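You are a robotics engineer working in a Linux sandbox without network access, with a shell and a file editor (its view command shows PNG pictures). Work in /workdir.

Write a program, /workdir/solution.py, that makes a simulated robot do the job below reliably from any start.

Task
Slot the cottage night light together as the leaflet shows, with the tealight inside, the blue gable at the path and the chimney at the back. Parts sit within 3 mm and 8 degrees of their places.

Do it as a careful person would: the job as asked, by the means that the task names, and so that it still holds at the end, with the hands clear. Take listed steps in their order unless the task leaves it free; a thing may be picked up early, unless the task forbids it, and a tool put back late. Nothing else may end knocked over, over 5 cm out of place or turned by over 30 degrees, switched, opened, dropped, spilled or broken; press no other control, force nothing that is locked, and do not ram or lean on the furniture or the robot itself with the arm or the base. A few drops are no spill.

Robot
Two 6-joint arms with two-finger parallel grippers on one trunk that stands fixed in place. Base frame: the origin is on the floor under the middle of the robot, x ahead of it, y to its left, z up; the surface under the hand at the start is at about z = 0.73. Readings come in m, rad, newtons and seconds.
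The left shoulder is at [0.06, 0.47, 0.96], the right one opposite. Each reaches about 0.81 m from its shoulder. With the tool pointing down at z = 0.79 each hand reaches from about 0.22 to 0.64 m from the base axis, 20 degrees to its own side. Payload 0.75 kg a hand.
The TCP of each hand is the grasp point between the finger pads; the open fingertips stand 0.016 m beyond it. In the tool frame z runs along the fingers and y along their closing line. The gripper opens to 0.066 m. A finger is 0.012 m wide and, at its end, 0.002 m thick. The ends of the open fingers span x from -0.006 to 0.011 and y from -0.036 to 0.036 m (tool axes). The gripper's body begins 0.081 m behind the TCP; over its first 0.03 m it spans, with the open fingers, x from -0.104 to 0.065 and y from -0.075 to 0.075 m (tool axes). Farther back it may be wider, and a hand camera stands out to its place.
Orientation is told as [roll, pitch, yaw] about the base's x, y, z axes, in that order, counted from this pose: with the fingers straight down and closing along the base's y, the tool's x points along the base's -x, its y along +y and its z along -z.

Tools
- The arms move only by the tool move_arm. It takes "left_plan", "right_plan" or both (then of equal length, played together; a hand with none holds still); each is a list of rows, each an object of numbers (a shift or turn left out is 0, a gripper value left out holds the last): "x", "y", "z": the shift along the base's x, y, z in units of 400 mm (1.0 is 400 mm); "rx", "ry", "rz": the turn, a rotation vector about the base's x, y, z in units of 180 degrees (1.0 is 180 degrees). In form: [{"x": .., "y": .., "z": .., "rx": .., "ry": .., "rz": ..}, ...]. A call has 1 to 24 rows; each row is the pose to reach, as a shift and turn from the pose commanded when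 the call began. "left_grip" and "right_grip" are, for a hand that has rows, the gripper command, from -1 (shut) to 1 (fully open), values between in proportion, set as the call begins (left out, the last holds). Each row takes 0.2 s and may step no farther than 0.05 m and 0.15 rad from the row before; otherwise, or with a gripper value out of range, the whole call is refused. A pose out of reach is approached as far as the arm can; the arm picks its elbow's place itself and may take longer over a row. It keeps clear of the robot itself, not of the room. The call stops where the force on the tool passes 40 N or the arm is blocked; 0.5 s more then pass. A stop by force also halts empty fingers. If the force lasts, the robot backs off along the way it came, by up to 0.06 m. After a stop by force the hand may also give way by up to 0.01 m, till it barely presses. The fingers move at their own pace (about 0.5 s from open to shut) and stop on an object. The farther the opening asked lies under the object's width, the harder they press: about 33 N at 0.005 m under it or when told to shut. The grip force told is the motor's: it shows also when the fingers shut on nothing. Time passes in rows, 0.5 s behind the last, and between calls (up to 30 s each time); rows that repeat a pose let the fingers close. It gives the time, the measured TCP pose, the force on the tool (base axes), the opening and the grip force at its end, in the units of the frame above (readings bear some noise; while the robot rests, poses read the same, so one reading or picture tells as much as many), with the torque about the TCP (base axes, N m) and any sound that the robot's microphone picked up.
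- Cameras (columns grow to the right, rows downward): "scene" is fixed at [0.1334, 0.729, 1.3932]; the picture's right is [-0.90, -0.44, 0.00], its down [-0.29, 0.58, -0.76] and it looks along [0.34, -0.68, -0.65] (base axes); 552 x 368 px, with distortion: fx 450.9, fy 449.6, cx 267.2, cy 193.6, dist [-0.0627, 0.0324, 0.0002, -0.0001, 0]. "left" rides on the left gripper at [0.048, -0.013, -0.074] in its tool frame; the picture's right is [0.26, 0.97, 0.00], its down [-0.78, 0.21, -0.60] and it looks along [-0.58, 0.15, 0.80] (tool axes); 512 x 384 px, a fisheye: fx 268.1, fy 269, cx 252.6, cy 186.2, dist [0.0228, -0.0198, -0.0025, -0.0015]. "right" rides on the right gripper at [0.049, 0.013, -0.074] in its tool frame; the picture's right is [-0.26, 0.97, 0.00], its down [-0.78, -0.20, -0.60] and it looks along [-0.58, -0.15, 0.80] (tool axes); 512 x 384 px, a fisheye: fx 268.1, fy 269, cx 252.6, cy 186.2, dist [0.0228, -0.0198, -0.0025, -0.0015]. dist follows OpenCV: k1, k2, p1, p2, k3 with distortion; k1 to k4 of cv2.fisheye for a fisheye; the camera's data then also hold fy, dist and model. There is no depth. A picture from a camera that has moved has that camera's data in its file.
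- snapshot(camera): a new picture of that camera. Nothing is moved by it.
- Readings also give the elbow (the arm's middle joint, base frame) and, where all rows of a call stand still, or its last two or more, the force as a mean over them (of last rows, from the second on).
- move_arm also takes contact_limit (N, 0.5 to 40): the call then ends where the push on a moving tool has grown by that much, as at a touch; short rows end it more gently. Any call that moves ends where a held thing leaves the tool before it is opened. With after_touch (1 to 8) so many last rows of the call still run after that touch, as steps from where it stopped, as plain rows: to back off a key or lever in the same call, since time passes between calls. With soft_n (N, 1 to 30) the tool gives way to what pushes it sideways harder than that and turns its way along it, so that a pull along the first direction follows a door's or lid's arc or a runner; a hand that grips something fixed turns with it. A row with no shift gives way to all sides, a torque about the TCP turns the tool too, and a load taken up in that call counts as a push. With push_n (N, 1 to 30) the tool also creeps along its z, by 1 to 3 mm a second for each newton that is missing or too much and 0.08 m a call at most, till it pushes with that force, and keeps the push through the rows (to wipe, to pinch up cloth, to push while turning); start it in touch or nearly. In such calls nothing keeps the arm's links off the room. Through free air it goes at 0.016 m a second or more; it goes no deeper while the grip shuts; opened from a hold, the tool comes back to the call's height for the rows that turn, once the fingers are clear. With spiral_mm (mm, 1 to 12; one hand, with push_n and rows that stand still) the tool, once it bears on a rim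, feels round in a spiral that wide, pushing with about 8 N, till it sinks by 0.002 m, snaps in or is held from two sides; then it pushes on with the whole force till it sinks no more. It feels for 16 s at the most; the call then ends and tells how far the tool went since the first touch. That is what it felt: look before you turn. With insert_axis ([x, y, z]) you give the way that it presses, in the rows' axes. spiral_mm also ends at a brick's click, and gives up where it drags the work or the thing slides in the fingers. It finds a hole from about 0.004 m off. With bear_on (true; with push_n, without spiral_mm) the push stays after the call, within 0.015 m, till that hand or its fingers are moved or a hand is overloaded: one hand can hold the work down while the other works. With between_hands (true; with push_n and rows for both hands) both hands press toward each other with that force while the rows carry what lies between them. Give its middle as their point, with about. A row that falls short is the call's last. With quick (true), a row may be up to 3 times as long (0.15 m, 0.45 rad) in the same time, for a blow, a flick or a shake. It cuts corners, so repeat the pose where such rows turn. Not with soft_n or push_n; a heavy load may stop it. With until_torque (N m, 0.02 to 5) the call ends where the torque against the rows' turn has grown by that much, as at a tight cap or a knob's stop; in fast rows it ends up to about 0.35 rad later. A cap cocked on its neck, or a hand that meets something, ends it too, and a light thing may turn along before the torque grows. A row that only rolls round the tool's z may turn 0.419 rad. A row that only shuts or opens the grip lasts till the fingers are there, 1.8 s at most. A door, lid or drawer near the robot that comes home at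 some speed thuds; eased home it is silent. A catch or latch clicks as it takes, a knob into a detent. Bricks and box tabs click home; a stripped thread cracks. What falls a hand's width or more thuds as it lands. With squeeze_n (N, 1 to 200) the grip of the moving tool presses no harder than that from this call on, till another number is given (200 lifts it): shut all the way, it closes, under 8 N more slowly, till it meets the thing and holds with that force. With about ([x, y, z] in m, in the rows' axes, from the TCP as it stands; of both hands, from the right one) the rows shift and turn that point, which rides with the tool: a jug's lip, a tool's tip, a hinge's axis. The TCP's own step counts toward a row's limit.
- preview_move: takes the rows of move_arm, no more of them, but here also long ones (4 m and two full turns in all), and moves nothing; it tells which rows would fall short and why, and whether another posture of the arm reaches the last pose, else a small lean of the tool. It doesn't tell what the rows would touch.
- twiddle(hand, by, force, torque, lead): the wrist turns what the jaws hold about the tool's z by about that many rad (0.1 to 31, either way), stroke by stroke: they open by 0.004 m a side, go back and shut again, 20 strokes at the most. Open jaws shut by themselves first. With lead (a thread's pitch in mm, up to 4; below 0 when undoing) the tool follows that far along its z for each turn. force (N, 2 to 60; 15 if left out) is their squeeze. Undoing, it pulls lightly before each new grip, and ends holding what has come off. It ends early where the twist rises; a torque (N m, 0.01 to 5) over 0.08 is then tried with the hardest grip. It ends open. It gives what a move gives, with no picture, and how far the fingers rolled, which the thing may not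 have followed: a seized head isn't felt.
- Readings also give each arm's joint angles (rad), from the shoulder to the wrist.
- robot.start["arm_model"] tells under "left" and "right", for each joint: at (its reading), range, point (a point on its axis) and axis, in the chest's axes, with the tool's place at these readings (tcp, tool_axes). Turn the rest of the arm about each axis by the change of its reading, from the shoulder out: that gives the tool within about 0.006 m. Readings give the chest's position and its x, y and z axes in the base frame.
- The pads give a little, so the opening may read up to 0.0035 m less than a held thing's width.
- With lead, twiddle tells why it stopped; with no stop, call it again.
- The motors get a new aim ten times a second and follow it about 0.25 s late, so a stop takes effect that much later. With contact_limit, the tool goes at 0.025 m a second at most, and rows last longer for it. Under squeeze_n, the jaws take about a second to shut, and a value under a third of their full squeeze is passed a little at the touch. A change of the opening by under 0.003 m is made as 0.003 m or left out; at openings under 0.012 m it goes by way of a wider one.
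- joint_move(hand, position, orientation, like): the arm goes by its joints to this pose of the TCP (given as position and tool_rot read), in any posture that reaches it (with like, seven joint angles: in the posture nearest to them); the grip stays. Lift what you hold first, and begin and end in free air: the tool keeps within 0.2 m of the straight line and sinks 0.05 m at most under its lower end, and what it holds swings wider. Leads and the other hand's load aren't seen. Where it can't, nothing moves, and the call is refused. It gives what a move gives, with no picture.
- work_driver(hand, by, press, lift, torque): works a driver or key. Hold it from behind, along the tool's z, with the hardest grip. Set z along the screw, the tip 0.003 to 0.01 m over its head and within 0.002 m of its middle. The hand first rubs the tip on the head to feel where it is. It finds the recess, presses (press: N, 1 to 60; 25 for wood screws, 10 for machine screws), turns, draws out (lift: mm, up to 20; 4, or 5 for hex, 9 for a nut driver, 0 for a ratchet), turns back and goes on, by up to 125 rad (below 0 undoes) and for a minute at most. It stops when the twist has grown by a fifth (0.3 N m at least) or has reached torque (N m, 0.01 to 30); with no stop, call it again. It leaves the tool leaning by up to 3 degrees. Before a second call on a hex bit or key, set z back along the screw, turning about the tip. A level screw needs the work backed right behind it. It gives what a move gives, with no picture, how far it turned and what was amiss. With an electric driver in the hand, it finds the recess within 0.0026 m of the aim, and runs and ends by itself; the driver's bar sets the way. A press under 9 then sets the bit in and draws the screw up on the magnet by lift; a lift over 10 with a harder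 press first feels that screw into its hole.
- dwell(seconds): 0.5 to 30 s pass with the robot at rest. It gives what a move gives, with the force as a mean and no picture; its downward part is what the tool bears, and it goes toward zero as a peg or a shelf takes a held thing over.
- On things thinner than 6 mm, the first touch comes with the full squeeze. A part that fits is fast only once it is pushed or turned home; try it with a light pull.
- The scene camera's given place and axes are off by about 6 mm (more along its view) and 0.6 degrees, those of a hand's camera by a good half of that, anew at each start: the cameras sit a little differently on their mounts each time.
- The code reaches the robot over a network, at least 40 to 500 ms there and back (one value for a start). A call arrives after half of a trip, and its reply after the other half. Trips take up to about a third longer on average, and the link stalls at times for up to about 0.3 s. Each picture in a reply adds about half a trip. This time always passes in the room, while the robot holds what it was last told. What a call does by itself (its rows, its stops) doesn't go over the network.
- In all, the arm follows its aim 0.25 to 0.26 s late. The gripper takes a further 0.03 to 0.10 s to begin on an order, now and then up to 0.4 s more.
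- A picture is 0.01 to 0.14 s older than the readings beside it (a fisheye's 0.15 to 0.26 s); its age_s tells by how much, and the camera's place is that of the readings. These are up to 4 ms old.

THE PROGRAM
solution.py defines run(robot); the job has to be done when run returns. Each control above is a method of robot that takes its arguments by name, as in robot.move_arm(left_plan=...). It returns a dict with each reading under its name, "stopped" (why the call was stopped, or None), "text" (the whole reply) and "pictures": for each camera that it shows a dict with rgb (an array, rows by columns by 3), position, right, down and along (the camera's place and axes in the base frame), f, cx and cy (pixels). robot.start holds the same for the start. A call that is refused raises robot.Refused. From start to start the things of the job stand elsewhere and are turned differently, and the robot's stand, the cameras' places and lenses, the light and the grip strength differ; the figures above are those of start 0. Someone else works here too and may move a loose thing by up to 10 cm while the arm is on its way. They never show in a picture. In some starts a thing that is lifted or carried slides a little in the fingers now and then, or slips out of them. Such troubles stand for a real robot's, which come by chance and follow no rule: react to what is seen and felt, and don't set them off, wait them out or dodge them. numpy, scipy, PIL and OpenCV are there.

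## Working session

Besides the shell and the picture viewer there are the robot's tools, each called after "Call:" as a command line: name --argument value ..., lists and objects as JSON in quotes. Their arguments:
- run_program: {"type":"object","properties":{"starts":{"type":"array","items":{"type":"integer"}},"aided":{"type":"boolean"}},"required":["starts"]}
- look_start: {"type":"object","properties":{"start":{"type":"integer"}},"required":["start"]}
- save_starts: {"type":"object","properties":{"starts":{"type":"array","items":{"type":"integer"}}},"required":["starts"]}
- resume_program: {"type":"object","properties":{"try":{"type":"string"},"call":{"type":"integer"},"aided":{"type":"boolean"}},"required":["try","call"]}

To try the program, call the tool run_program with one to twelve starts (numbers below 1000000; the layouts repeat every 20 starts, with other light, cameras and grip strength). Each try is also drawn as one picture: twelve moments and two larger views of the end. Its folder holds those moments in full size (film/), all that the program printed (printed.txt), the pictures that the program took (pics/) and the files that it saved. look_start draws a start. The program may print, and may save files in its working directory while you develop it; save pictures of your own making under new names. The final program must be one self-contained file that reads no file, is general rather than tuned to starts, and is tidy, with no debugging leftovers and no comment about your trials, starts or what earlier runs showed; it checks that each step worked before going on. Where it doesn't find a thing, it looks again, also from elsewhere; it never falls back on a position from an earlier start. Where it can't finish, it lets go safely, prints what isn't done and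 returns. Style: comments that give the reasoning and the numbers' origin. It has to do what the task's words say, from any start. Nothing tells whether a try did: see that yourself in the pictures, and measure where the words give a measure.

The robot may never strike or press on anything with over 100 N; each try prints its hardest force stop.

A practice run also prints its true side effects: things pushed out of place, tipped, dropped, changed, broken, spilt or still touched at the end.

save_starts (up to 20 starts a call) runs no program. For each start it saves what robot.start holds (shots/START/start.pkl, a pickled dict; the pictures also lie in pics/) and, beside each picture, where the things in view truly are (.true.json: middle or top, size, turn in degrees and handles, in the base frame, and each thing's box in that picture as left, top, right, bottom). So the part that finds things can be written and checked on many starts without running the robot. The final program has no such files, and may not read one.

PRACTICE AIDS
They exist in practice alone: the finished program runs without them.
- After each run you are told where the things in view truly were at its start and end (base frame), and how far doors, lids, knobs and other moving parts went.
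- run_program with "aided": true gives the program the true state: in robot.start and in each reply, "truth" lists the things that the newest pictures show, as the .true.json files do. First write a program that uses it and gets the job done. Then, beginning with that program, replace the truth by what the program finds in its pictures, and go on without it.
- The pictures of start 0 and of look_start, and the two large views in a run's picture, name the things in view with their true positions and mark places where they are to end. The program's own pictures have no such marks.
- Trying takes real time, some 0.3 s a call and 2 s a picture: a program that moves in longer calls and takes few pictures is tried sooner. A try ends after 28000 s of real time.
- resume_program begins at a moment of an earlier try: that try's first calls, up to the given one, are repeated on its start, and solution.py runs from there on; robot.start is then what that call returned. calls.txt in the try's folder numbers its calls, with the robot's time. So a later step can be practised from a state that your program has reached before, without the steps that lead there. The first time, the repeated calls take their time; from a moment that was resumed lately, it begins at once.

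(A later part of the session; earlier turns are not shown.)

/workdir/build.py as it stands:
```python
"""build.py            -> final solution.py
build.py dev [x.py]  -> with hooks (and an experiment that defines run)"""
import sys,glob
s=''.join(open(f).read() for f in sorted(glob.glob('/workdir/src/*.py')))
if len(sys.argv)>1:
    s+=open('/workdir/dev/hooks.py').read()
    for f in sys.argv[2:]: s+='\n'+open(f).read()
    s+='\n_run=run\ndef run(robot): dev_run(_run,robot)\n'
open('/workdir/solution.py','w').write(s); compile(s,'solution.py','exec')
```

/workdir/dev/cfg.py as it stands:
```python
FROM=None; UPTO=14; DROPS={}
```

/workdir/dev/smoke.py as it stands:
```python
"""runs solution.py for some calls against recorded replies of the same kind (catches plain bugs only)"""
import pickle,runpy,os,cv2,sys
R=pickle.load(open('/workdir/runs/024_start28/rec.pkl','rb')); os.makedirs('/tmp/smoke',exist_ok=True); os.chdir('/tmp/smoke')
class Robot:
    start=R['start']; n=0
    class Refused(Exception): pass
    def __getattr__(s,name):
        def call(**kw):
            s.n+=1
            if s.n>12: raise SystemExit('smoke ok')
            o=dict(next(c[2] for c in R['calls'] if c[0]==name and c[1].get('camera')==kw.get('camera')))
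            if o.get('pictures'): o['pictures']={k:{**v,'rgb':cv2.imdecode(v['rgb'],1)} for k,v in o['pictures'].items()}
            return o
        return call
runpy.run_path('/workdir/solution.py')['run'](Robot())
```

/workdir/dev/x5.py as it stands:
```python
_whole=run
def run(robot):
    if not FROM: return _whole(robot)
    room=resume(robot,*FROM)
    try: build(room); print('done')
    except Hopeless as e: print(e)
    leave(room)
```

View /workdir/v/a.png

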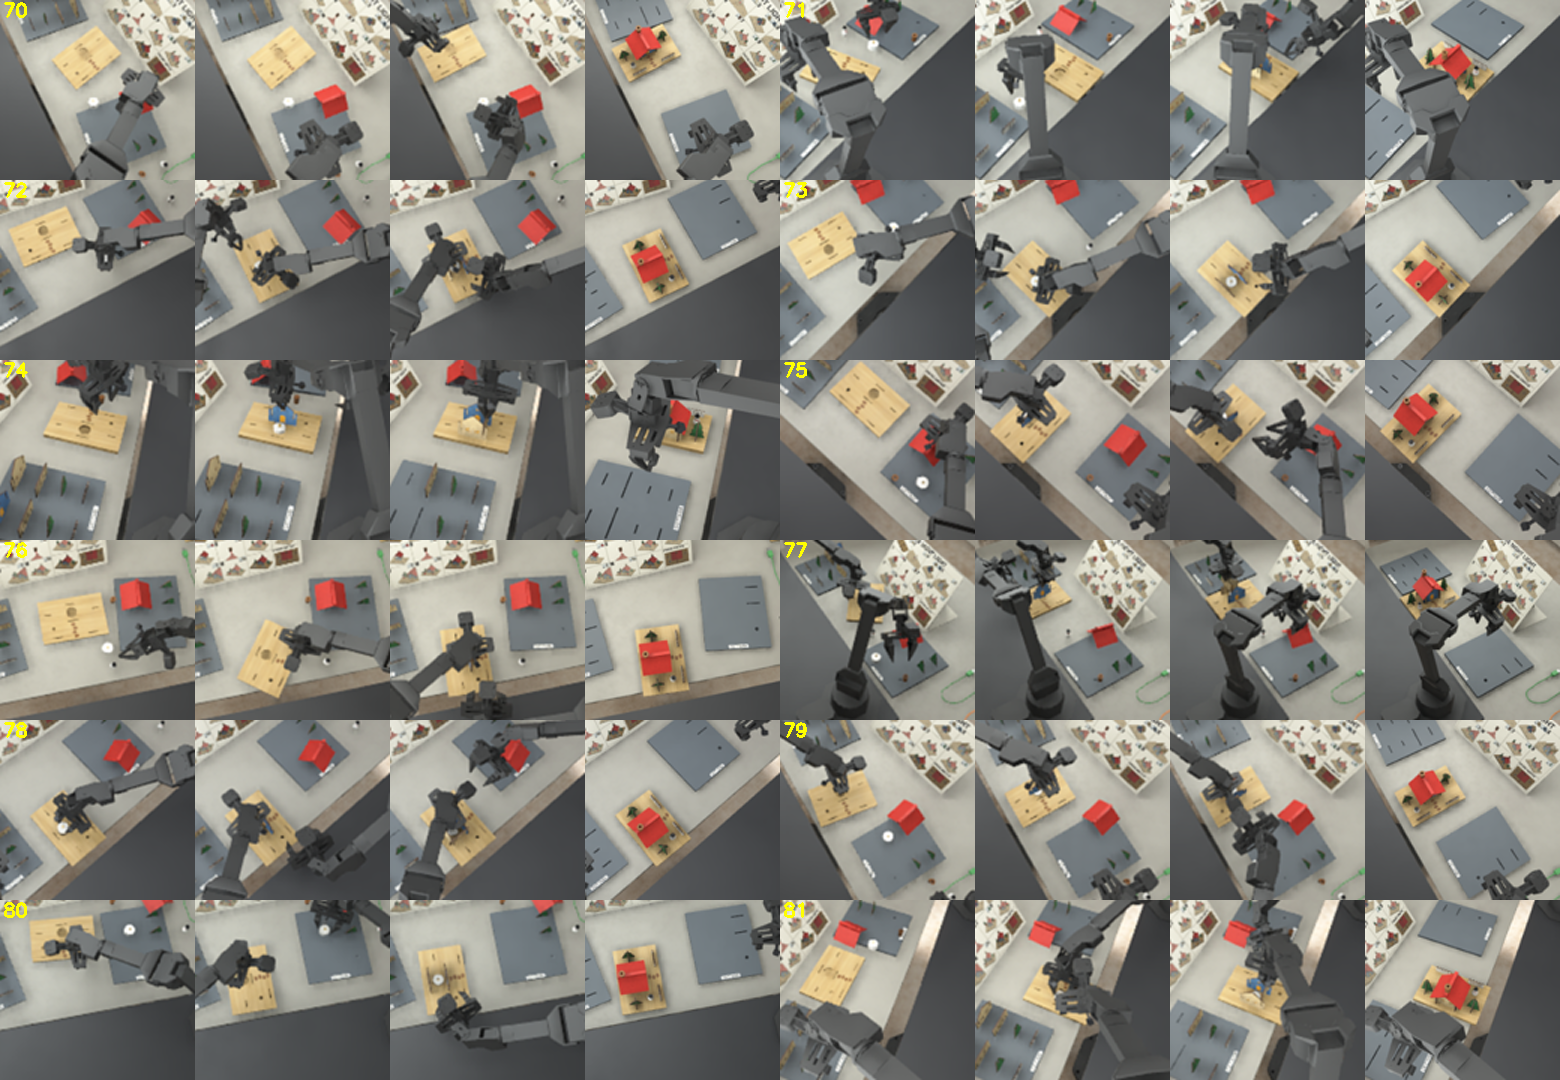

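```bash
cd /workdir; ls runs/*/rec.pkl 2>/dev/null | tr '\n' ' '; echo; awk '{printf "%s:%s ", $1, substr($4,1,2)} NR==260{exit}' runs/033_start80/calls.txt | sed 's/[0-9]*:mo //g' | cut -c1-1200; echo; cat src/50_find.py
```

```text
runs/008_start0/rec.pkl runs/008_start1/rec.pkl runs/009_start0/rec.pkl runs/010_start0/rec.pkl runs/011_start2/rec.pkl runs/012_start10/rec.pkl runs/012_start4/rec.pkl runs/012_start6/rec.pkl runs/012_start8/rec.pkl runs/013_start0/rec.pkl runs/013_start2/rec.pkl runs/013_start7/rec.pkl runs/014_start0/rec.pkl runs/015_start0/rec.pkl runs/016_start0/rec.pkl runs/017_start0/rec.pkl runs/018_start0/rec.pkl runs/020_start9/rec.pkl runs/021_start9/rec.pkl runs/024_start28/rec.pkl runs/025_start34/rec.pkl 
1:jo 3:sn 4:jo 6:sn 9:sn 12:sn 17:sn 22:sn 27:sn 32:sn 37:sn 39:sn 41:sn 45:sn 50:sn 55:sn 58:sn 60:sn 62:sn 64:sn 67:sn 69:sn 71:sn 73:sn 75:sn 77:sn 79:sn 81:sn 83:sn 85:sn 88:sn 102:sn 117:jo 123:sn 126:sn 153:sn 156:sn 171:sn 172:sn 181:sn 182:sn 209:sn 210:sn 216:sn 217:sn 220:sn 239:sn 240:sn 250:sn 251:sn 



# ---------------------------------------------------------------------------------------------
# Finding things: colours tell where to look, edges tell whether it is the thing and how it lies
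# ---------------------------------------------------------------------------------------------

LOOKOUTS = [(0.44, -0.28), (0.62, -0.3), (0.38, 0.0), (0.6, -0.05), (0.4, -0.46), (0.42, 0.3), (0.6, 0.25), (0.27, -0.15)]
IN_SLOT = spread(0.7, 0.7, 0.3, 1.5, 0.5, 0.7)  # the play of a panel in its slot
KNOCKED = spread(1.2, 1.2, 1, 1.5, 1.5, 1.5)  # how far a touch may shift a part that is in its place
NUDGED = spread(1.5, 1.5, 0, 0, 0, 0.7)  # how far a board may slide when something on it is handled


def top_view(room, picture, area, cell, z):
    """The picture laid onto a level plane: the places of its cells, their colours, and which of them show."""
    grid = np.stack(np.meshgrid(*(np.arange(*span, cell) for span in area), [z], indexing="ij"), -1)[:, :, 0]
    view = inv(picture.camera.pose())
    points = carry(view, grid)
    screens = room.solids([room.base] + room.racks) + [solid for hand in room.hands for solid in hand.solids() + hand.load()]
    coarse = points[1::3, 1::3]
    shown = picture.lens.shows(coarse.reshape(-1, 3), [(shape, view @ T) for shape, T in screens]).reshape(coarse.shape[:2])
    shown = cv2.resize(cv2.erode(shown.astype(np.uint8), np.ones((3, 3))), grid.shape[1::-1], interpolation=cv2.INTER_NEAREST)
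    return grid, sample(picture.rgb, picture.lens.pixels(points)), shown > 0


def evidence(rgb, shown, paint, cell):
    """For each cell 0.75 where it has this paint, -0.25 where it has another, and 0 where it doesn't show."""
    like = np.minimum(2 * likeness(rgb, paint), 1)
    if paint in (WHITE, BLACK):
        # They have the table's tint, and are told by being lighter or darker than most around them.
        light = rgb.mean(-1).clip(0, 255).astype(np.uint8)
        light[~shown] = np.median(light[shown])
        ratio = (light + 8.0) / (cv2.medianBlur(light, int(0.07 / cell) | 1) + 8.0)
        like *= ((ratio - 1.06) / 0.12 if paint == WHITE else (0.8 - ratio) / 0.15).clip(0, 1)
    return ((like - 0.25) * shown).astype(np.float32)


def resting(thing, down):
    """The thing as it rests on z = 0 with that side down, its middle over the origin."""
    turn = swing(down, -UP) if down[2] < 0.99 else rot(np.pi * X)
    corners = thing.shape.corners @ turn.T
    return pose(-np.r_[(corners.min(0) + corners.max(0))[:2] / 2, corners[:, 2].min()], turn)


def sightings(room, picture, thing, down, spot):
    """Poses near a spot where the picture has each of the thing's paints in its place and not around it.

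    Gives (score, pose), best first. A part is taken to rest half a rack's height above the table.
    """
    board, size, shape = thing not in room.parts, thing.shape.radius, thing.shape
    rest = shifted(resting(thing, down), (TABLE + (0 if board else RACK_HEIGHT / 2)) * UP)
    z, cell = carry(rest, np.zeros(3) if board else shape.middle)[2], max(0.0012, size / 35)
    eye = picture.camera.pose()[:3, 3] - spot * (1, 1, 0)
    grid, rgb, shown = top_view(room, picture, [(c - 1.5 * size - 0.045, c + 1.5 * size + 0.045) for c in spot[:2]], cell, z)
    if shown.mean() < 0.1:
        return []
    signs = [evidence(rgb, shown, paint, cell) for paint in thing.paints]
    patches = [carry(rest, shape.points[(shape.surfaces == paint).any(1)]) for paint in thing.paints]
    ring = max(3, int(0.2 * size / cell))
    found = []
    for yaw in [0] if thing.round and abs(down[2]) > 0.9 else np.arange(0, 180, 6) if board else np.arange(0, 360, 15):
        rays = [carry(at(0, 0, 0, yaw), patch) - eye for patch in patches]
        cells = [np.round((eye + ray * (z - eye[2]) / ray[:, 2:])[:, 1::-1] / cell).astype(np.int32) for ray in rays]
        half = np.abs(np.vstack(cells)).max() + ring + 1
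        covered, scores = np.zeros((2 * half + 1,) * 2, np.uint8), 0
        for sign, corners in list(zip(signs, cells))[::-1]:  # a later paint lies on top of an earlier one
            inside = cv2.fillConvexPoly(0 * covered, cv2.convexHull(corners + half), 1) & ~covered
            covered = covered | inside
            outside = cv2.dilate(inside, np.ones((2 * ring + 1,) * 2, np.uint8)) & ~covered
            template = inside / (inside.sum() + 1) - outside / (outside.sum() + 1)
            scores = scores + cv2.filter2D(sign, -1, template, borderType=cv2.BORDER_CONSTANT) / len(signs)
        for _ in range(2):
            i, j = np.unravel_index(np.argmax(scores), scores.shape)
            if scores[i, j] > 0.2:
                found.append((scores[i, j], flat(*grid[i, j, :2], 0, yaw * DEG) @ rest))
            cv2.circle(scores, (int(j), int(i)), int(half), 0, -1)
    return sorted(found, key=lambda sighting: -sighting[0])


def distinct(poses, count, distance, angle):
    """The first few poses that differ from each other by so much."""
    kept = []
    for T in poses:
        if len(kept) < count and all(d > distance or a > angle for d, a in (apart(T, other) for other in kept)):
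            kept.append(T)
    return kept


def floor(room, points):
    """The height of the table, or of a board on it, under each point."""
    heights = np.full(len(points), TABLE)
    for board in room.racks + [room.base]:
        if board.known:
            over = (np.abs(carry(inv(board.pose()), points)[:, :2]) < board.shape.corners.max(0)[:2]).all(1)
            heights[over] = TABLE - board.shape.corners[:, 2].min()
    return heights


def laid_down(room, thing, T):
    """The pose that the thing takes when it is let down from T; on a board's edge it leans."""
    points = carry(T, thing.shape.probes)
    heights, middle = floor(room, points), points.mean(0)
    if np.ptp(heights) > 0:
        # It rests on that face of its hull, with the floor taken off, that lies under its middle.
        planes = ConvexHull(points - middle - heights[:, None] * UP).equations
        planes = planes[planes[:, 2] <= max(-0.5, planes[:, 2].min())]
        T = pose(middle, swing(-planes[np.argmax(-planes[:, 3] / planes[:, 2]), :3], UP)) @ shifted(T, -middle)
    return shifted(T, (heights - carry(T, thing.shape.probes)[:, 2]).max() * UP)


def stand(room, thing, T, across=3.5, around=7):
    """Puts the thing at a pose where it rests, with so many millimetres and degrees of doubt."""
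    points = carry(T, thing.shape.probes)
    parent, doubt = room.table, spread(across, across, 0.6, 1, 1, around)
    if thing not in room.parts:
        doubt = spread(8, 8, 0.5, 0.4, 0.4, 3)
    elif np.ptp(floor(room, points)) > 0:
        doubt = spread(across, across, 2.5, 5, 5, around)
    elif points[:, 2].min() > TABLE + RACK_HEIGHT / 2:
        parent = min(room.racks + [room.base], key=lambda board: board.shape.distance(carry(inv(board.pose()), points)).min())
    thing.attach(parent, inv(parent.pose()) @ T, np.zeros(6))
    thing.loosen(doubt, pose(thing.middle()))


def guesses(room, picture, thing, spot, downs):
    """The poses in which the thing may rest near a spot."""
    sighted = [T for down in downs
               for T in distinct([T for _, T in sightings(room, picture, thing, down, spot)], 2, 0.015, 0.45)]
    if thing not in room.parts:
        return [T @ quarter for T in sighted for quarter in SPINS[::6]]  # a rack is nearly square
    poses = []
    for T in sighted:
        # It may be just on or just off a board. Whatever height that gives, it stays on its line of sight.
        middle, ray = carry(T, thing.shape.middle), picture.camera.pose()[:3, 3] - carry(T, thing.shape.middle)
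        options = [laid_down(room, thing, shifted(T, 0.008 * way)) for way in (0 * X, X, -X, Y, -Y)]
        if thing.round:  # a peg may be in a rack's hole
            options.append(shifted(options[0], thing.shape.corners[:, 2].min() * UP))
        offsets = [middle - carry(option, thing.shape.middle) for option in options]
        poses += distinct([shifted(option, by - by[2] * ray / ray[2]) for option, by in zip(options, offsets)], 4, 0.004, 0.17)
    return [T for T in poses if carry(T, thing.shape.corners)[:, 2].min() > TABLE - 0.004]


def best_fit(room, picture, thing, spot, downs):
    """Tries the thing, a rack along with its panels, in the ways that it may lie near the spot; leaves it at the best."""
    panels = [part for part in room.parts if part.racked and part.home[0] is thing]
    for part in panels:
        part.attach(*part.home, IN_SLOT)
    best, place, most = None, None, -np.inf
    for T, seed in product(guesses(room, picture, thing, spot, downs), (0, 1)):
        stand(room, thing, T)
        fit = Fit([picture], [thing] + panels, seed)
        merit = fit.merit() + 100 * worth(fit, thing)
        if fit.count(thing)[1] > 12 and merit > most:
            best, place, most = fit, T, merit
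    if best:
        stand(room, thing, place)
    return best


def worth(fit, thing):
    """From 0 to 1: how sure it is that the fit has found this thing. Each of its paints has to show, and a rack's panels."""
    if not fit:
        return 0
    found, total = sum((np.array(fit.count(body)) for body in fit.wanted if body is not thing), np.full(2, 4.0))
    return min(fit.support(thing), 0.2 + found / total, *(0.4 + fit.support(thing, paint) for paint in thing.paints))


def agreement(room, picture, thing, T):
    """Pieces of edge that show where the pose T puts them, less those that don't."""
    view = inv(picture.camera.pose())
    screens = room.solids([thing]) + [solid for hand in room.hands for solid in hand.solids()] + [(thing.shape, T)]
    edges = Edges(picture, thing.shape, view @ T, [(shape, view @ place) for shape, place in screens])
    if not len(edges.uv):
        return 0
    edges.search(3)
    return edges.telling @ np.where((edges.scores * (np.abs(edges.offsets) < 1.2)).max(1) > 0.15, 1, -1)


def confirm(room, hand, thing, distances, picture):
    """Looks from the side: that shows how high the thing lies and, for roof and pot, which way round."""
    lead = 0.0
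    for look in range(5):
        if thing.double is not None:
            lead += agreement(room, picture, thing, thing.pose()) - agreement(room, picture, thing, thing.pose() @ thing.double)
            if lead < 0:
                thing.attach(thing.parent, thing.local @ thing.double, spread(2, 2, 2, 2, 2, 2))
                room.see([picture], [thing])
                lead = -lead
        if look == 4 or look and (thing.double is None or lead > 15):  # the few edges that differ have all shown once
            break
        bearing = rot(room.random.uniform(0, np.pi) * UP) @ X
        picture = room.view(hand, outline([thing]), distances, from_above(35 if thing.double is not None else 45, bearing), [thing])
        if not room.see([picture], [thing]).get(thing) or worth(Fit([picture], [thing]), thing) < 0.55:
            return False
    return True


def examine(room, thing, spot, downs):
    """Takes a close look at a spot; tells whether the thing is there."""
    hand = room.left if spot[1] > 0.02 else room.right
    size = thing.shape.radius
    distances = (0.13 + 0.6 * size, 0.18 + size)
    picture = room.view(hand, spot + size * BEARINGS[BEARINGS[:, 2] >= 0] * (0.8, 0.8, 0.2), distances, from_above(72))
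    fit = best_fit(room, picture, thing, spot, downs)
    if worth(fit, thing) < 0.6:  # the best of many tries needs more than an expected place does
        return False
    fit.accept()
    for body in fit.wanted:
        body.known = True
    if thing in room.parts:
        sight = unit(thing.middle() - hand.camera.pose()[:3, 3])
        thing.loosen(spread(0, 0, 3, 0, 0, 0), pose(thing.middle(), axes_along(sight, X)))
        thing.known = confirm(room, hand, thing, distances, picture)
    if thing.known:
        room.make_space(thing)
    return thing.known


def still_there(room, thing):
    """Looks at the thing's last place from up to three sides."""
    hand = room.left if thing.middle()[1] > 0.02 else room.right
    size, start = thing.shape.radius, room.random.uniform(0, np.pi)
    for turn, steep in enumerate((70, 35, 45) if thing not in room.parts else (45, 35, 70)):
        bearing = rot((start + turn * 60 * DEG) * UP) @ X
        picture = room.view(hand, outline([thing]), (0.12 + 0.6 * size, 0.16 + size), from_above(steep, bearing), [thing])
        if worth(Fit([picture], [thing]), thing) > 0.55 and room.see([picture], [thing]).get(thing):
            return True
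        thing.loosen(KNOCKED)
    return False


def hints(room, picture, thing, downs):
    """Spots that may be the thing, each with its worth."""
    eye, step = picture.camera.pose()[:3, 3], 0.08 + thing.shape.radius
    tiles = np.array(list(product(np.arange(0.22, 0.8, step), np.arange(-0.56, 0.6, step), [TABLE])))
    tiles = tiles[picture.lens.shows(carry(inv(picture.camera.pose()), tiles), border=-60) & (norm(tiles - eye) < 0.45)]
    sighted = [one for tile in tiles for down in downs[:2] for one in sightings(room, picture, thing, down, tile)]
    spots = []
    for T in distinct([pose(carry(T, thing.shape.middle)) for _, T in sorted(sighted, key=lambda one: -one[0])], 4, step / 2, 1):
        fit = best_fit(room, picture, thing, T[:3, 3], downs)
        if fit:
            spots.append((worth(fit, thing), carry(thing.pose(fit.root @ fit.x), thing.shape.middle)))
    return spots


def search(room, things, near, fallen=False):
    """Finds things, beginning where they are expected. fallen lets them lie in any way from the first."""
    for thing in things:
        thing.known = False
    lookouts = [near[:2]] + sorted(LOOKOUTS, key=lambda spot: norm(np.subtract(spot, near[:2])))
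    for second_round in (False, True):
        tried = []
        for x, y in lookouts:
            wanted = {thing: thing.downs if fallen or second_round or thing.round else thing.downs[:1]
                      for thing in things if not thing.known}
            if not wanted:
                return
            points = np.array([(x + i, y + j, TABLE + 0.02) for i, j in product((-0.09, -0.03, 0.03, 0.09), repeat=2)])
            bearing = rot(room.random.uniform(0, np.pi) * UP) @ X
            picture = room.view(room.left if y > 0.02 else room.right, points, (0.25, 0.32), from_above(68, bearing, 0.5))
            found = [(*hint, thing) for thing, downs in wanted.items() for hint in hints(room, picture, thing, downs)]
            for sure, spot, thing in sorted(found, key=lambda hint: -hint[0]):
                new = all(other is not thing or norm((spot - place)[:2]) > 0.03 for other, place in tried)
                if new and not thing.known and sure > (0.45 if second_round else 0.62):
                    tried.append((thing, spot))
                    examine(room, thing, spot, wanted[thing])
    missing = [thing.name for thing in things if not thing.known]
    if missing:
        raise Trouble("couldn't find the " + " and the ".join(missing))
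```

```bash
cd /workdir; export OMP_NUM_THREADS=1 OPENBLAS_NUM_THREADS=1; sed -n 196,333p src/30_arm.py; python build.py dev dev/cfg.py dev/x5.py; python dev/smoke.py 2>&1 | tail -1
```

```text
    def develop(self, rgb):
        if len(self.casts) < 7:
            self.casts.append(table_tint(rgb))
        return Picture(rgb, np.median(self.casts, axis=0), self.lens, self.camera)

    def snapshot(self):
        return self.develop(self.robot.snapshot(camera=self.name)["pictures"][self.name]["rgb"])

    @staticmethod
    def middle(angles):
        """The command that holds the joints here without leaning on their friction; the arm sags under its weight."""
        _, elbow, wrist = links(angles)
        elbow, wrist = (about(2, -angles[0]) @ np.c_[elbow, wrist])[0]
        return angles - np.array([0, 0.036 * wrist, 0.027 * (wrist - elbow), 0, 0, 0])

    def lead(self):
        return (self.command - self.middle(self.angles)).clip(-self.PLAY, self.PLAY)

    def learn(self, before):
        """After a free move a joint that moved is at the end of its play, and any other within it. Tells how
        far the reckoned command is from that, and takes off a little of it, as each call scatters by 1 to 2 mm."""
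        moved = self.angles - before
        lead = np.where(np.abs(moved) > 0.002, np.sign(moved) * self.PLAY, self.lead())
        reckoned, felt = forward(self.command), forward(self.middle(self.angles) + lead)
        distance, _ = apart(reckoned, felt)
        self.command = inverse(between(reckoned, felt, 0.001 / max(distance, 0.004)))
        return distance

    def take_over(self):
        """Rows count from the commanded pose, which isn't told; a joint move to where the hand is sets it."""
        self.command = self.angles  # what a stop leaves it at
        command = self.middle(self.angles)
        T = self.origin @ forward(command)
        self.call("joint_move", hand=self.name, position=T[:3, 3].tolist(), like=self.posture,
                  orientation=Rotation.from_matrix(T[:3, :3] @ DOWNWARD).as_euler("xyz").tolist())
        self.command = command

    def send(self, commands, **options):
        """Plays commanded joint angles, a row each, putting in rows where a step would be too long."""
        poses = [forward(self.command)]
        for T in forward(np.array(commands)):
            start = poses[-1]
            distance, angle = apart(start, T)
            count = int(max(distance / 0.048, angle / 0.145)) + 1
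            poses += [between(start, T, (i + 1) / count) for i in range(count)]
        for first in range(0, len(poses) - 1, 24):
            start = poses[first]
            rows = [np.r_[(T[:3, 3] - start[:3, 3]) / 0.4, rot_vector(T[:3, :3] @ start[:3, :3].T) / np.pi]
                    for T in poses[first + 1:first + 25]]
            plan = [dict(zip(("x", "y", "z", "rx", "ry", "rz"), row.tolist())) for row in rows]
            reply = self.call("move_arm", **{self.name + "_plan": plan}, **options)
            if reply["stopped"]:
                self.take_over()
                raise Trouble(f"the {self.name} arm was stopped: {reply['stopped']}")
        self.command = np.array(commands[-1])

    def follow(self, path, rest=1, **options):
        """Moves through joint angles with each command ahead of its joint by the play, so that friction doesn't hold it back."""
        last, lead, commands = self.angles, self.lead(), []
        for angles in path:
            moving = np.abs(angles - last) > 0.001  # less is within the noise of the readings
            lead = np.where(moving, np.sign(angles - last) * self.PLAY, lead)
            last = np.where(moving, angles, last)
            commands.append(self.middle(angles) + lead)
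        self.send(commands + commands[-1:] * rest, **options)

    def line(self, T, step=0.015):
        """Joint angles along the straight way to a pose."""
        start = self.pose()
        distance, angle = apart(start, T)
        count = int(max(distance / step, angle / 0.08)) + 1
        path = self.angles_for(np.array([between(start, T, (i + 1) / count) for i in range(count)]))
        if not allowed(path, -0.04).all():
            raise Trouble(f"the {self.name} arm can't reach there")
        return path

    def slopes(self, point):
        """How a point that rides with the tool shifts, and how the tool turns, with each joint."""
        return adjoint(pose(-point) @ self.shoulder.pose()) @ joint_twists(self.angles + self.chain.local)

    def pressing(self):
        """About how many newtons the hand presses down: what the command leads by beyond the play."""
        beyond = self.command - self.middle(self.angles) - self.lead()
        return -STIFFNESS * self.slopes(self.pose()[:3, 3])[2] @ beyond

    def settle(self, T, tip, within=0.5, force=4):
        """Brings the tip (a point in the tool's frame) to its place at T within so many millimetres, but
        stops when it presses down with that force.

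        Only short calls are free of scatter, and turning the shoulder or the elbow back takes a long
        one. So the hand comes down in small steps, and the wrist makes up for small misses.
        """
        if not allowed(self.angles_for(T), -0.04):
            raise Trouble(f"the {self.name} arm can't reach there")
        tolerance, tries, sinking = spread(within, within, 2.5 * within, within, within, 0.8 * within), 8, True
        while tries and self.pressing() < force + 2 * sinking:  # friction alone may pass for 2 N
            now, lead, touching = self.pose(), self.lead(), self.pressing() > 2
            miss = np.r_[carry(T, tip) - carry(now, tip), rot_vector(T[:3, :3] @ now[:3, :3].T)]
            if (np.abs(miss) < tolerance).all():
                break
            slopes, push = self.slopes(carry(now, tip)), 0
            tries -= touching or miss[2] > -tolerance[2]
            if touching and miss[2] < 0:
                # A command that merely lay lower would also press outward, so 1.5 N more are asked as torques.
                push, miss[2] = -1.5 * slopes[2] / self.GAINS, 0
            miss[2] = max(miss[2], -0.004)
            miss /= max(1, norm(miss[:3]) / 0.01, norm(miss[3:]) / 0.06)  # the slopes hold for short steps only
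            used = np.ones(6, bool)
            while True:
                step = np.zeros(6)
                step[used] = np.linalg.lstsq(slopes[:, used] / tolerance[:, None], miss / tolerance, rcond=None)[0]
                slack = np.sign(step) * self.PLAY - lead
                worth = np.where(used, np.abs(step) / (0.0005 + 0.1 * np.abs(slack)), np.inf)
                if worth.min() >= 1 or used.sum() <= 2:
                    break
                used[np.argmin(worth)] = False
            before, command = self.angles, self.command + 0.7 * step + 0.8 * slack * used + push
            if not allowed(command, -0.06) or apart(forward(command), forward(self.middle(before)))[0] > 0.03:
                raise Trouble(f"the {self.name} hand doesn't follow its command")
            self.send([command])
            sinking = (self.pose() - now)[2, 3] < -0.0007
            if (self.pose() - now)[2, 3] < 0.4 * miss[2] < 0:
                self.learn(before)

    def hold(self, thing):
        """The grasp as it is now; the thing may have slid or turned between the fingers."""
        return Grasp(inv(thing.pose()) @ self.pose(), self.grasp.width, self.grasp.opening, self.grasp.makeshift)

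    def relax(self):
        """Takes the command back to where the hand is, so that it neither presses nor creeps."""
        before = self.angles
        self.send([self.middle(before)] * 2)
        if apart(forward(before), forward(self.angles))[0] > 0.003:  # then the command isn't where it is reckoned to be
            self.take_over()

    def grip(self, opening, **options):
        self.send([self.command] * 4, **{self.name + "_grip": float(np.clip(2 * opening / FULLY_OPEN - 1, -1, 1))}, **options)
smoke ok
```

```bash
cd /workdir; grep joint_move runs/033_start80/calls.txt | tr '\n' ';'
```

```text
1 1.2 s joint_move;4 6.9 s joint_move;117 316.8 s joint_move;582 902.9 s joint_move;1122 1560.4 s joint_move;
```

Call:
run_program --starts '[70,74,75,78]' --aided true

```text
start 70: the program ran to its end; ended at 1985 s after 1352 calls; force stops 0; side effects: none; picture: runs/034_start70/film.png
truly, at the start (base frame, m): cottage base middle [0.432, -0.017, 0.738], turned 12.0 degrees; door gable middle [0.495, 0.313, 0.783], turned -96.0 degrees; side wall panel middle [0.428, 0.32, 0.76], turned -96.0 degrees; tabbed tree half middle [0.365, 0.326, 0.769], turned -96.0 degrees; picket fence middle [0.304, 0.332, 0.753], turned -96.0 degrees; window gable middle [0.483, 0.194, 0.783], turned -96.0 degrees; side wall panel middle [0.417, 0.2, 0.76], turned -96.0 degrees; tabbed tree half middle [0.353, 0.206, 0.769], turned -96.0 degrees; picket fence middle [0.292, 0.212, 0.753], turned -96.0 degrees; pointed tree half middle [0.43, -0.416, 0.769], turned -97.0 degrees; pointed tree half middle [0.495, -0.424, 0.769], turned -97.0 degrees; battery tealight middle [0.366, -0.195, 0.756], turned 67.0 degrees; cottage roof middle [0.52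, -0.264, 0.772], turned -96.0 degrees; chimney pot middle [0.399, -0.512, 0.743], turned -113.0 degrees; snowman figure middle [0.487, -0.52, 0.755], turned -156.0 degrees; wall board middle [0.393, 0.263, 0.736], turned -96.0 degrees
truly, at the end (base frame, m): cottage base middle [0.35, 0.047, 0.738], turned 1.0 degrees; door gable middle [0.351, 0.037, 0.785], turned 0.0 degrees; side wall panel middle [0.314, 0.069, 0.772], turned -90.0 degrees; tabbed tree half middle [0.262, 0.071, 0.771], turned 1.0 degrees; picket fence middle [0.416, -0.018, 0.755], turned -179.0 degrees; window gable middle [0.35, 0.101, 0.785], turned 0.0 degrees; side wall panel middle [0.387, 0.069, 0.772], turned -89.0 degrees; tabbed tree half middle [0.438, 0.073, 0.771], turned 1.0 degrees; picket fence middle [0.286, -0.018, 0.755], turned -179.0 degrees; pointed tree half middle [0.262, 0.072, 0.781], turned 91.0 degrees; pointed tree half middle [0.438, 0.073, 0.781], turned -90.0 degrees; cottage roof middle [0.35, 0.07, 0.826], turned 0.0 degrees; chimney pot middle [0.35, 0.102, 0.864], turned 113.0 degrees; snowman figure middle [0.276, 0.017, 0.762], turned 40.0 degrees; roof board middle [0.409, -0.338, 0.736], turned -97.0 degrees; wall board middle [0.391, 0.263, 0.736], turned -95.0 degrees
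The night light is put together.

start 74: the program ran to its end; ended at 1708 s after 1207 calls; force stops 0; side effects: none; picture: runs/034_start74/film.png
truly, at the start (base frame, m): cottage base middle [0.486, 0.044, 0.738], turned -93.0 degrees; door gable middle [0.486, 0.427, 0.783], turned -89.0 degrees; side wall panel middle [0.419, 0.426, 0.76], turned -89.0 degrees; tabbed tree half middle [0.355, 0.425, 0.769], turned -89.0 degrees; picket fence middle [0.294, 0.424, 0.753], turned -89.0 degrees; window gable middle [0.487, 0.307, 0.783], turned -89.0 degrees; side wall panel middle [0.42, 0.306, 0.76], turned -89.0 degrees; tabbed tree half middle [0.357, 0.305, 0.769], turned -89.0 degrees; picket fence middle [0.296, 0.305, 0.753], turned -89.0 degrees; pointed tree half middle [0.425, -0.329, 0.769], turned -87.0 degrees; pointed tree half middle [0.49, -0.325, 0.769], turned -87.0 degrees; battery tealight middle [0.305, -0.237, 0.762], turned -160.0 degrees; cottage roof middle [0.475, -0.187, 0.778], turned 17.0 degrees; chimney pot middle [0.337, -0.085, 0.743], turned -125.0 degrees; snowman figure middle [0.574, -0.392, 0.755], turned 180.0 degrees; roof board middle [0.39, -0.256, 0.736], turned -87.0 degrees
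truly, at the end (base frame, m): cottage base middle [0.341, 0.048, 0.738], turned -1.0 degrees; door gable middle [0.341, 0.038, 0.785], turned -1.0 degrees; side wall panel middle [0.306, 0.071, 0.772], turned -91.0 degrees; tabbed tree half middle [0.253, 0.075, 0.771], turned -1.0 degrees; picket fence middle [0.406, -0.018, 0.755], turned 179.0 degrees; window gable middle [0.342, 0.102, 0.785], turned -1.0 degrees; side wall panel middle [0.378, 0.069, 0.772], turned -91.0 degrees; tabbed tree half middle [0.429, 0.072, 0.771], turned 179.0 degrees; picket fence middle [0.276, -0.016, 0.755], turned 179.0 degrees; pointed tree half middle [0.254, 0.075, 0.781], turned 89.0 degrees; pointed tree half middle [0.429, 0.072, 0.782], turned -91.0 degrees; cottage roof middle [0.342, 0.069, 0.826], turned -1.0 degrees; chimney pot middle [0.342, 0.101, 0.864], turned -127.0 degrees; snowman figure middle [0.266, 0.02, 0.762], turned 179.0 degrees; wall board middle [0.39, 0.366, 0.736], turned -89.0 degrees; roof board middle [0.39, -0.256, 0.736], turned -87.0 degrees
the fingers met something on their way to the base
The night light is put together.

start 75: the program ran to its end; ended at 2173 s after 1442 calls; force stops 0; side effects: none; picture: runs/034_start75/film.png
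truly, at the start (base frame, m): cottage base middle [0.494, 0.028, 0.738], turned -92.0 degrees; door gable middle [0.536, 0.365, 0.783], turned -87.0 degrees; side wall panel middle [0.469, 0.361, 0.76], turned -87.0 degrees; tabbed tree half middle [0.405, 0.358, 0.769], turned -87.0 degrees; picket fence middle [0.344, 0.354, 0.753], turned -87.0 degrees; window gable middle [0.542, 0.245, 0.783], turned -87.0 degrees; side wall panel middle [0.475, 0.241, 0.76], turned -87.0 degrees; tabbed tree half middle [0.412, 0.238, 0.769], turned -87.0 degrees; picket fence middle [0.351, 0.235, 0.753], turned -87.0 degrees; pointed tree half middle [0.495, -0.365, 0.769], turned -90.0 degrees; pointed tree half middle [0.56, -0.365, 0.769], turned -90.0 degrees; battery tealight middle [0.362, -0.126, 0.75], turned -79.0 degrees; cottage roof middle [0.472, -0.197, 0.778], turned -59.0 degrees; chimney pot middle [0.341, -0.218, 0.755], turned 104.0 degrees; snowman figure middle [0.529, -0.457, 0.755], turned 78.0 degrees; wall board middle [0.442, 0.3, 0.736], turned -87.0 degrees
truly, at the end (base frame, m): cottage base middle [0.347, 0.056, 0.738], turned 1.0 degrees; door gable middle [0.347, 0.046, 0.785], turned 0.0 degrees; side wall panel middle [0.311, 0.078, 0.772], turned -90.0 degrees; tabbed tree half middle [0.259, 0.08, 0.771], turned 1.0 degrees; picket fence middle [0.413, -0.008, 0.755], turned -179.0 degrees; window gable middle [0.347, 0.11, 0.785], turned 0.0 degrees; side wall panel middle [0.383, 0.078, 0.772], turned -89.0 degrees; tabbed tree half middle [0.436, 0.082, 0.771], turned -179.0 degrees; picket fence middle [0.283, -0.01, 0.755], turned -179.0 degrees; pointed tree half middle [0.26, 0.081, 0.781], turned 91.0 degrees; pointed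 tree half middle [0.436, 0.082, 0.781], turned -89.0 degrees; cottage roof middle [0.347, 0.078, 0.826], turned 0.0 degrees; chimney pot middle [0.347, 0.11, 0.864], turned 13.0 degrees; snowman figure middle [0.273, 0.025, 0.762], turned 94.0 degrees; wall board middle [0.441, 0.3, 0.736], turned -87.0 degrees; roof board middle [0.464, -0.29, 0.736], turned -90.0 degrees
the roof sticks 3 mm above its place
the roof sits askew
The night light is put together.

start 78: the program ran to its end; ended at 2068 s after 1244 calls; force stops 0; side effects: none; picture: runs/034_start78/film.png
truly, at the start (base frame, m): cottage base middle [0.461, 0.015, 0.738], turned -156.0 degrees; door gable middle [0.54, 0.371, 0.783], turned -91.0 degrees; side wall panel middle [0.473, 0.372, 0.76], turned -91.0 degrees; tabbed tree half middle [0.409, 0.374, 0.769], turned -91.0 degrees; picket fence middle [0.348, 0.376, 0.753], turned -91.0 degrees; window gable middle [0.537, 0.251, 0.783], turned -91.0 degrees; side wall panel middle [0.47, 0.253, 0.76], turned -91.0 degrees; tabbed tree half middle [0.406, 0.254, 0.769], turned -91.0 degrees; picket fence middle [0.345, 0.256, 0.753], turned -91.0 degrees; pointed tree half middle [0.511, -0.361, 0.769], turned -90.0 degrees; pointed tree half middle [0.576, -0.361, 0.769], turned -90.0 degrees; battery tealight middle [0.39, -0.195, 0.762], turned -90.0 degrees; cottage roof middle [0.418, -0.298, 0.778], turned -160.0 degrees; chimney pot middle [0.523, -0.451, 0.743], turned -164.0 degrees; snowman figure middle [0.411, -0.509, 0.755], turned -43.0 degrees; wall board middle [0.441, 0.313, 0.736], turned -91.0 degrees
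truly, at the end (base frame, m): cottage base middle [0.339, 0.048, 0.738], turned -2.0 degrees; door gable middle [0.339, 0.039, 0.785], turned -3.0 degrees; side wall panel middle [0.304, 0.072, 0.772], turned -92.0 degrees; tabbed tree half middle [0.252, 0.077, 0.771], turned -2.0 degrees; picket fence middle [0.401, -0.019, 0.755], turned 178.0 degrees; window gable middle [0.341, 0.102, 0.785], turned -2.0 degrees; side wall panel middle [0.376, 0.069, 0.772], turned -92.0 degrees; tabbed tree half middle [0.428, 0.07, 0.771], turned 178.0 degrees; picket fence middle [0.271, -0.014, 0.755], turned 178.0 degrees; pointed tree half middle [0.252, 0.077, 0.781], turned -92.0 degrees; pointed tree half middle [0.428, 0.07, 0.781], turned -92.0 degrees; cottage roof middle [0.34, 0.072, 0.826], turned -2.0 degrees; chimney pot middle [0.341, 0.104, 0.865], turned -177.0 degrees; snowman figure middle [0.263, 0.021, 0.762], turned 164.0 degrees; wall board middle [0.441, 0.313, 0.736], turned -91.0 degrees; roof board middle [0.48, -0.287, 0.736], turned -90.0 degrees
The night light is put together.
```

```bash
cd /workdir; awk '/> search \[.right rack/,/drag_base/' runs/034_start70/log.txt | sed 's/  */ /g; s/\[ /[/g' | cut -c1-140 | head -50; grep -c . runs/033_start70/calls.txt; awk '{printf "%s:%s:%d ", $1, substr($4,1,2),$2} NR==260{exit}' runs/033_start70/calls.txt | sed 's/[0-9]*:mo:[0-9]* //g' | cut -c1-1500
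```

```text
[48] > search ['right rack']
[50] hints right rack 0.27(360,-328)
[52] hints right rack 0.80(407,-333)
[52] > examine right rack [407.09 -333.4 737.03]
[54] fit015 ok right 0.69(210) pointe 0.81(20) pointe 0.81(30) chi 16.6
[54] < examine True 2.5s
[54] < search 8.5s
[55] > search ['tealight', 'roof', 'chimney pot', 'snowman']
[57] hints tealight 0.93(361,-188) 0.93(361,-188) 0.31(439,-199) 0.37(695,-241)
[57] hints roof 0.83(515,-260)
[57] hints chimney pot 0.82(395,-508) 0.29(372,-188) 0.36(423,3)
[57] hints snowman 0.33(354,-199) 0.23(270,-426) 0.36(441,-210) 0.40(789,-201)
[57] > examine tealight [361.63 -188.46 758.53]
[59] fit016 ok tealig 0.94(94) chi 3.4
[61] fit017 ok tealig 0.80(57) chi 5.4
[61] < examine True 2.0s
[61] > examine roof [515.07 -260.93 772.2 ]
[63] fit018 ok roof 0.78(215) chi 1.6
[65] fit019 ok roof 0.95(119) chi 1.6
[65] < examine True 1.1s
[65] > examine chimney pot [395.26 -508.41 743.51]
[67] fit020 ok chimne 0.86(68) chi 0.4
[69] fit021 ok chimne 0.83(70) chi 1.8
[69] < examine True 0.8s
[72] hints snowman 0.44(733,-143) 0.53(650,-252) 0.50(726,-149) 0.20(530,-329)
[75] hints snowman 0.82(485,-514) 0.55(639,-128) 0.43(649,-232) 0.60(628,-64)
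[75] > examine snowman [485.88 -514.03 755.45]
[77] fit022 ok snowma 0.81(82) chi 0.5
[79] fit023 ok snowma 0.81(69) chi 0.4
[79] < examine True 1.1s
[79] < search 30.4s
[80] MARK step tealight
[80] > drag_base 12
1364
1:jo:1 3:sn:3 4:jo:7 6:sn:9 9:sn:18 13:sn:32 17:sn:47 20:sn:57 23:sn:67 26:sn:76 29:sn:86 31:sn:90 33:sn:98 36:sn:111 39:sn:119 42:sn:128 44:sn:135 48:sn:149 50:sn:152 52:sn:157 54:sn:162 56:sn:167 58:sn:174 60:sn:181 62:sn:187 64:sn:193 66:sn:199 68:sn:205 70:sn:211 73:sn:220 75:sn:234 77:sn:240 79:sn:243 81:sn:246 83:sn:251 85:sn:259 87:sn:272 89:sn:281 91:sn:291 94:sn:300 96:sn:309 98:sn:318 101:sn:330 103:sn:340 105:sn:353 107:sn:358 109:sn:361 111:sn:373 113:sn:384 116:sn:393 119:sn:408 121:sn:417 124:sn:432 126:sn:435 128:sn:438 130:sn:445 132:sn:459 136:sn:480 139:sn:483 143:sn:497 146:sn:507 149:sn:516 152:sn:525 155:sn:534 158:sn:544 160:sn:548 162:sn:557 166:sn:574 168:sn:577 170:sn:583 173:sn:594 176:sn:603 178:sn:606 180:sn:615 182:sn:621 184:sn:627 186:sn:631 188:sn:635 190:sn:640 192:jo:646 193:sn:646 195:sn:655 197:sn:658 199:sn:665 201:sn:670 204:sn:681 206:sn:698 209:sn:706 211:sn:712 213:sn:717 215:sn:723 217:sn:734 220:sn:744 222:sn:749 224:sn:758 226:sn:765 228:sn:773 230:sn:783 232:sn:792 234:sn:801 236:sn:812 238:sn:822 240:sn:828 243:sn:835 
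```

```bash
cd /workdir; for s in 70 74 75 78; do echo == $s; awk '/> slot_in .* pointed/,/SEATED|FAILED/' runs/034_start$s/log.txt | grep -E 'SLIDE|pressed|SEATED|FAILED' | sed 's/  */ /g; s/\[ /[/g; s/| base.*misfit/misfit/' | cut -c1-120; done | head -50; echo; awk '/> slot_in .* roof/,/SEATED|FAILED/' runs/034_start75/log.txt | grep -E 'SLIDE|pressed|SEATED|FAILED|look' | sed 's/  */ /g; s/\[ /[/g; s/ sd .*//' | cut -c1-130 | head -40
```

```text
== 70
[893] SLIDE pointed tree half [0.4 -0.1 -0.5] [0.3 0.5 0.2]
[946] pressed 12 calls [0. 0.4 -28. ] -> [-0.5 -0.7 -1.9 -0. 0.1 -0.1] p3.6
[957] SEATED pointed tree half off [-3.8 3.2 1.2] yaw -0.8 tilt 0.2/0 misfit 0.24
[978] SLIDE pointed tree half [0.3 -0. -0.6] [-0.2 0. 0.1]
[1071] pressed 6 calls [-2.4 -3.9 -10.3] -> [0.2 1.6 -2.1 0.2 -0.1 0.1] p6.3
[1106] pressed 12 calls [-0.9 1.7 -26.9] -> [-0.1 -0.3 -2.2 -0.1 -0.2 0.1] p3.8
[1117] SEATED pointed tree half off [-4. 3.7 1.2] yaw -0.2 tilt 0.1/0 misfit 0.22
== 74
[793] SLIDE pointed tree half [-1.6 -0. -1.3] [0.3 0.9 -0.2]
[844] pressed 10 calls [-0.7 -0. -26.7] -> [0.2 -0.9 -3.7 -0.2 0. 0.1] p4.4
[857] pressed 9 calls [0.5 -1.4 -3.4] -> [-0.1 -0.4 -3. -0.1 -0. 0.1] p6.8
[868] SEATED pointed tree half off [-2. -0. 0.1] yaw -0.1 tilt 0.2/0 misfit 0.15
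[892] SLIDE pointed tree half [1.4 -0. 2.6] [0.1 4.5 -0. ]
[968] pressed 6 calls [-0.2 0.1 -27.5] -> [-1.5 -1. -14.3 -0.4 0.4 0.1] p3.5
[979] pressed 7 calls [-1.1 -1.2 -14.2] -> [0.2 -0.1 -1.8 -0.4 -0.3 0.2] p8.4
[990] SEATED pointed tree half off [-1.8 0.5 -0.8] yaw -0.0 tilt 0.9/1 misfit 0.17
== 75
[1019] SLIDE pointed tree half [-0.4 -0. 0.1] [0.4 -0.1 -0.5]
[1102] pressed 14 calls [-0.6 0.1 -27.7] -> [-0.9 -0.7 -1.6 0.1 0. 0. ] p3.7
[1113] SEATED pointed tree half off [-7.5 -4.8 0.2] yaw 0.5 tilt 0.1/0 misfit 0.29
[1138] SLIDE pointed tree half [0.4 -0. -1.1] [0.5 -2. -0.2]
[1196] pressed 15 calls [0. -0.5 -26.6] -> [-1. -1.2 -2.2 -0.3 0.1 -0. ] p4.3
[1208] SEATED pointed tree half off [-7.6 -4.5 -0.5] yaw -0.1 tilt 0.2/0 misfit 0.32
== 78
[826] SLIDE pointed tree half [-1.5 -0.1 -0.1] [0.4 -0.1 -0.3]
[873] pressed 12 calls [-0.6 0.1 -28.1] -> [-1.1 -1.7 -2.4 -0.5 0.3 0. ] p5.6
[884] SEATED pointed tree half off [-0.7 0.2 0.6] yaw 0.3 tilt 0.2/0 misfit 0.36
[909] SLIDE pointed tree half [0.7 0.1 -0.8] [0.5 -0.9 -0.1]
[992] pressed 12 calls [0.4 -0.1 -7.5] -> [0.3 1.7 -1.1 0.3 -0.2 0. ] p4.0
[1005] pressed 13 calls [-0.1 1.6 -28.1] -> [-0.9 -0.6 -2.3 -0.2 0.3 -0.2] p5.5
[1016] SEATED pointed tree half off [-1.3 -0.4 -0.3] yaw -0.2 tilt 0.2/0 misfit 0.30

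[624] look off [-3.3 3.3 34.9] [0.3 0.1 0.4]
[624] SLIDE roof [-0.7 -0.1 0.1] [0. -0.3 0.1]
[641] look off [0.2 -0.6 16. ] [0.2 -0.2 -0.1]
[658] pressed 4 calls [-0.4 -0. -10. ] -> [-0.4 0.2 -2.1 0.2 -0.1 0. ] p4.3
[663] look off [1. 1.5 7.9] [0.4 -0. -0.2]
[670] pressed 7 calls [-1.3 -1.1 -9.9] -> [-0.5 0.2 -2.2 0.2 -0.3 -0.3] p6.9
[674] look off [0.4 -0.9 1.7] [0.2 0.2 0.3]
[692] look off [0.2 1. 2.6] [0.1 0.2 0. ]
[692] FAILED roof the roof sticks 3 mm above its place
[700] look off [1.8 -0.2 32.7] [-0.5 -0.2 -0.2]
[700] SLIDE roof [-0.1 0. 0.3] [0. 0. -0.1]
[710] look off [-0.2 0.3 16.7] [-0. 0. 0.]
[720] pressed 6 calls [0.4 1.2 -9.6] -> [-0.2 -1.4 -2. -0.4 0.3 0. ] p4.3
[724] look off [-0.1 1.9 0.2] [0.3 0.1 0. ]
[742] look off [0.2 -2.8 -0.1] [0.1 0.2 -0.2]
[742] SEATED roof off [-7.3 -4. -0.8] yaw 0.5 tilt 0.2/0 | base off [-7.2 -4.3 0. ] yaw -0.3 tilt 0.1/0 misfit 0.94
[779] look off [0.3 -2. 1.4] [0.2 -0. -0.2]
[779] SLIDE roof [0.3 0.1 -0.4] [-0.2 -0.1 -0.4]
[789] pressed 7 calls [-0.2 -0.1 -2.2] -> [-0.3 1.4 -1.8 0. 0.2 0.1] p4.8
[793] look off [0.3 -1. -0.2] [0. 0.1 -0.2]
[800] look off [0.2 -0.8 -0.2] [-0. 0.1 -0.3]
[800] SEATED roof off [-7.1 -4. -0.9] yaw 0.3 tilt 0.1/0 | base off [-7. -4.2 -0. ] yaw -0.4 tilt 0.0/0 misfit 0.28
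```

```bash
cd /workdir; df -h /workdir | tail -1
```

```text
/dev/vda        252G  3.3G   78G   4% /
```

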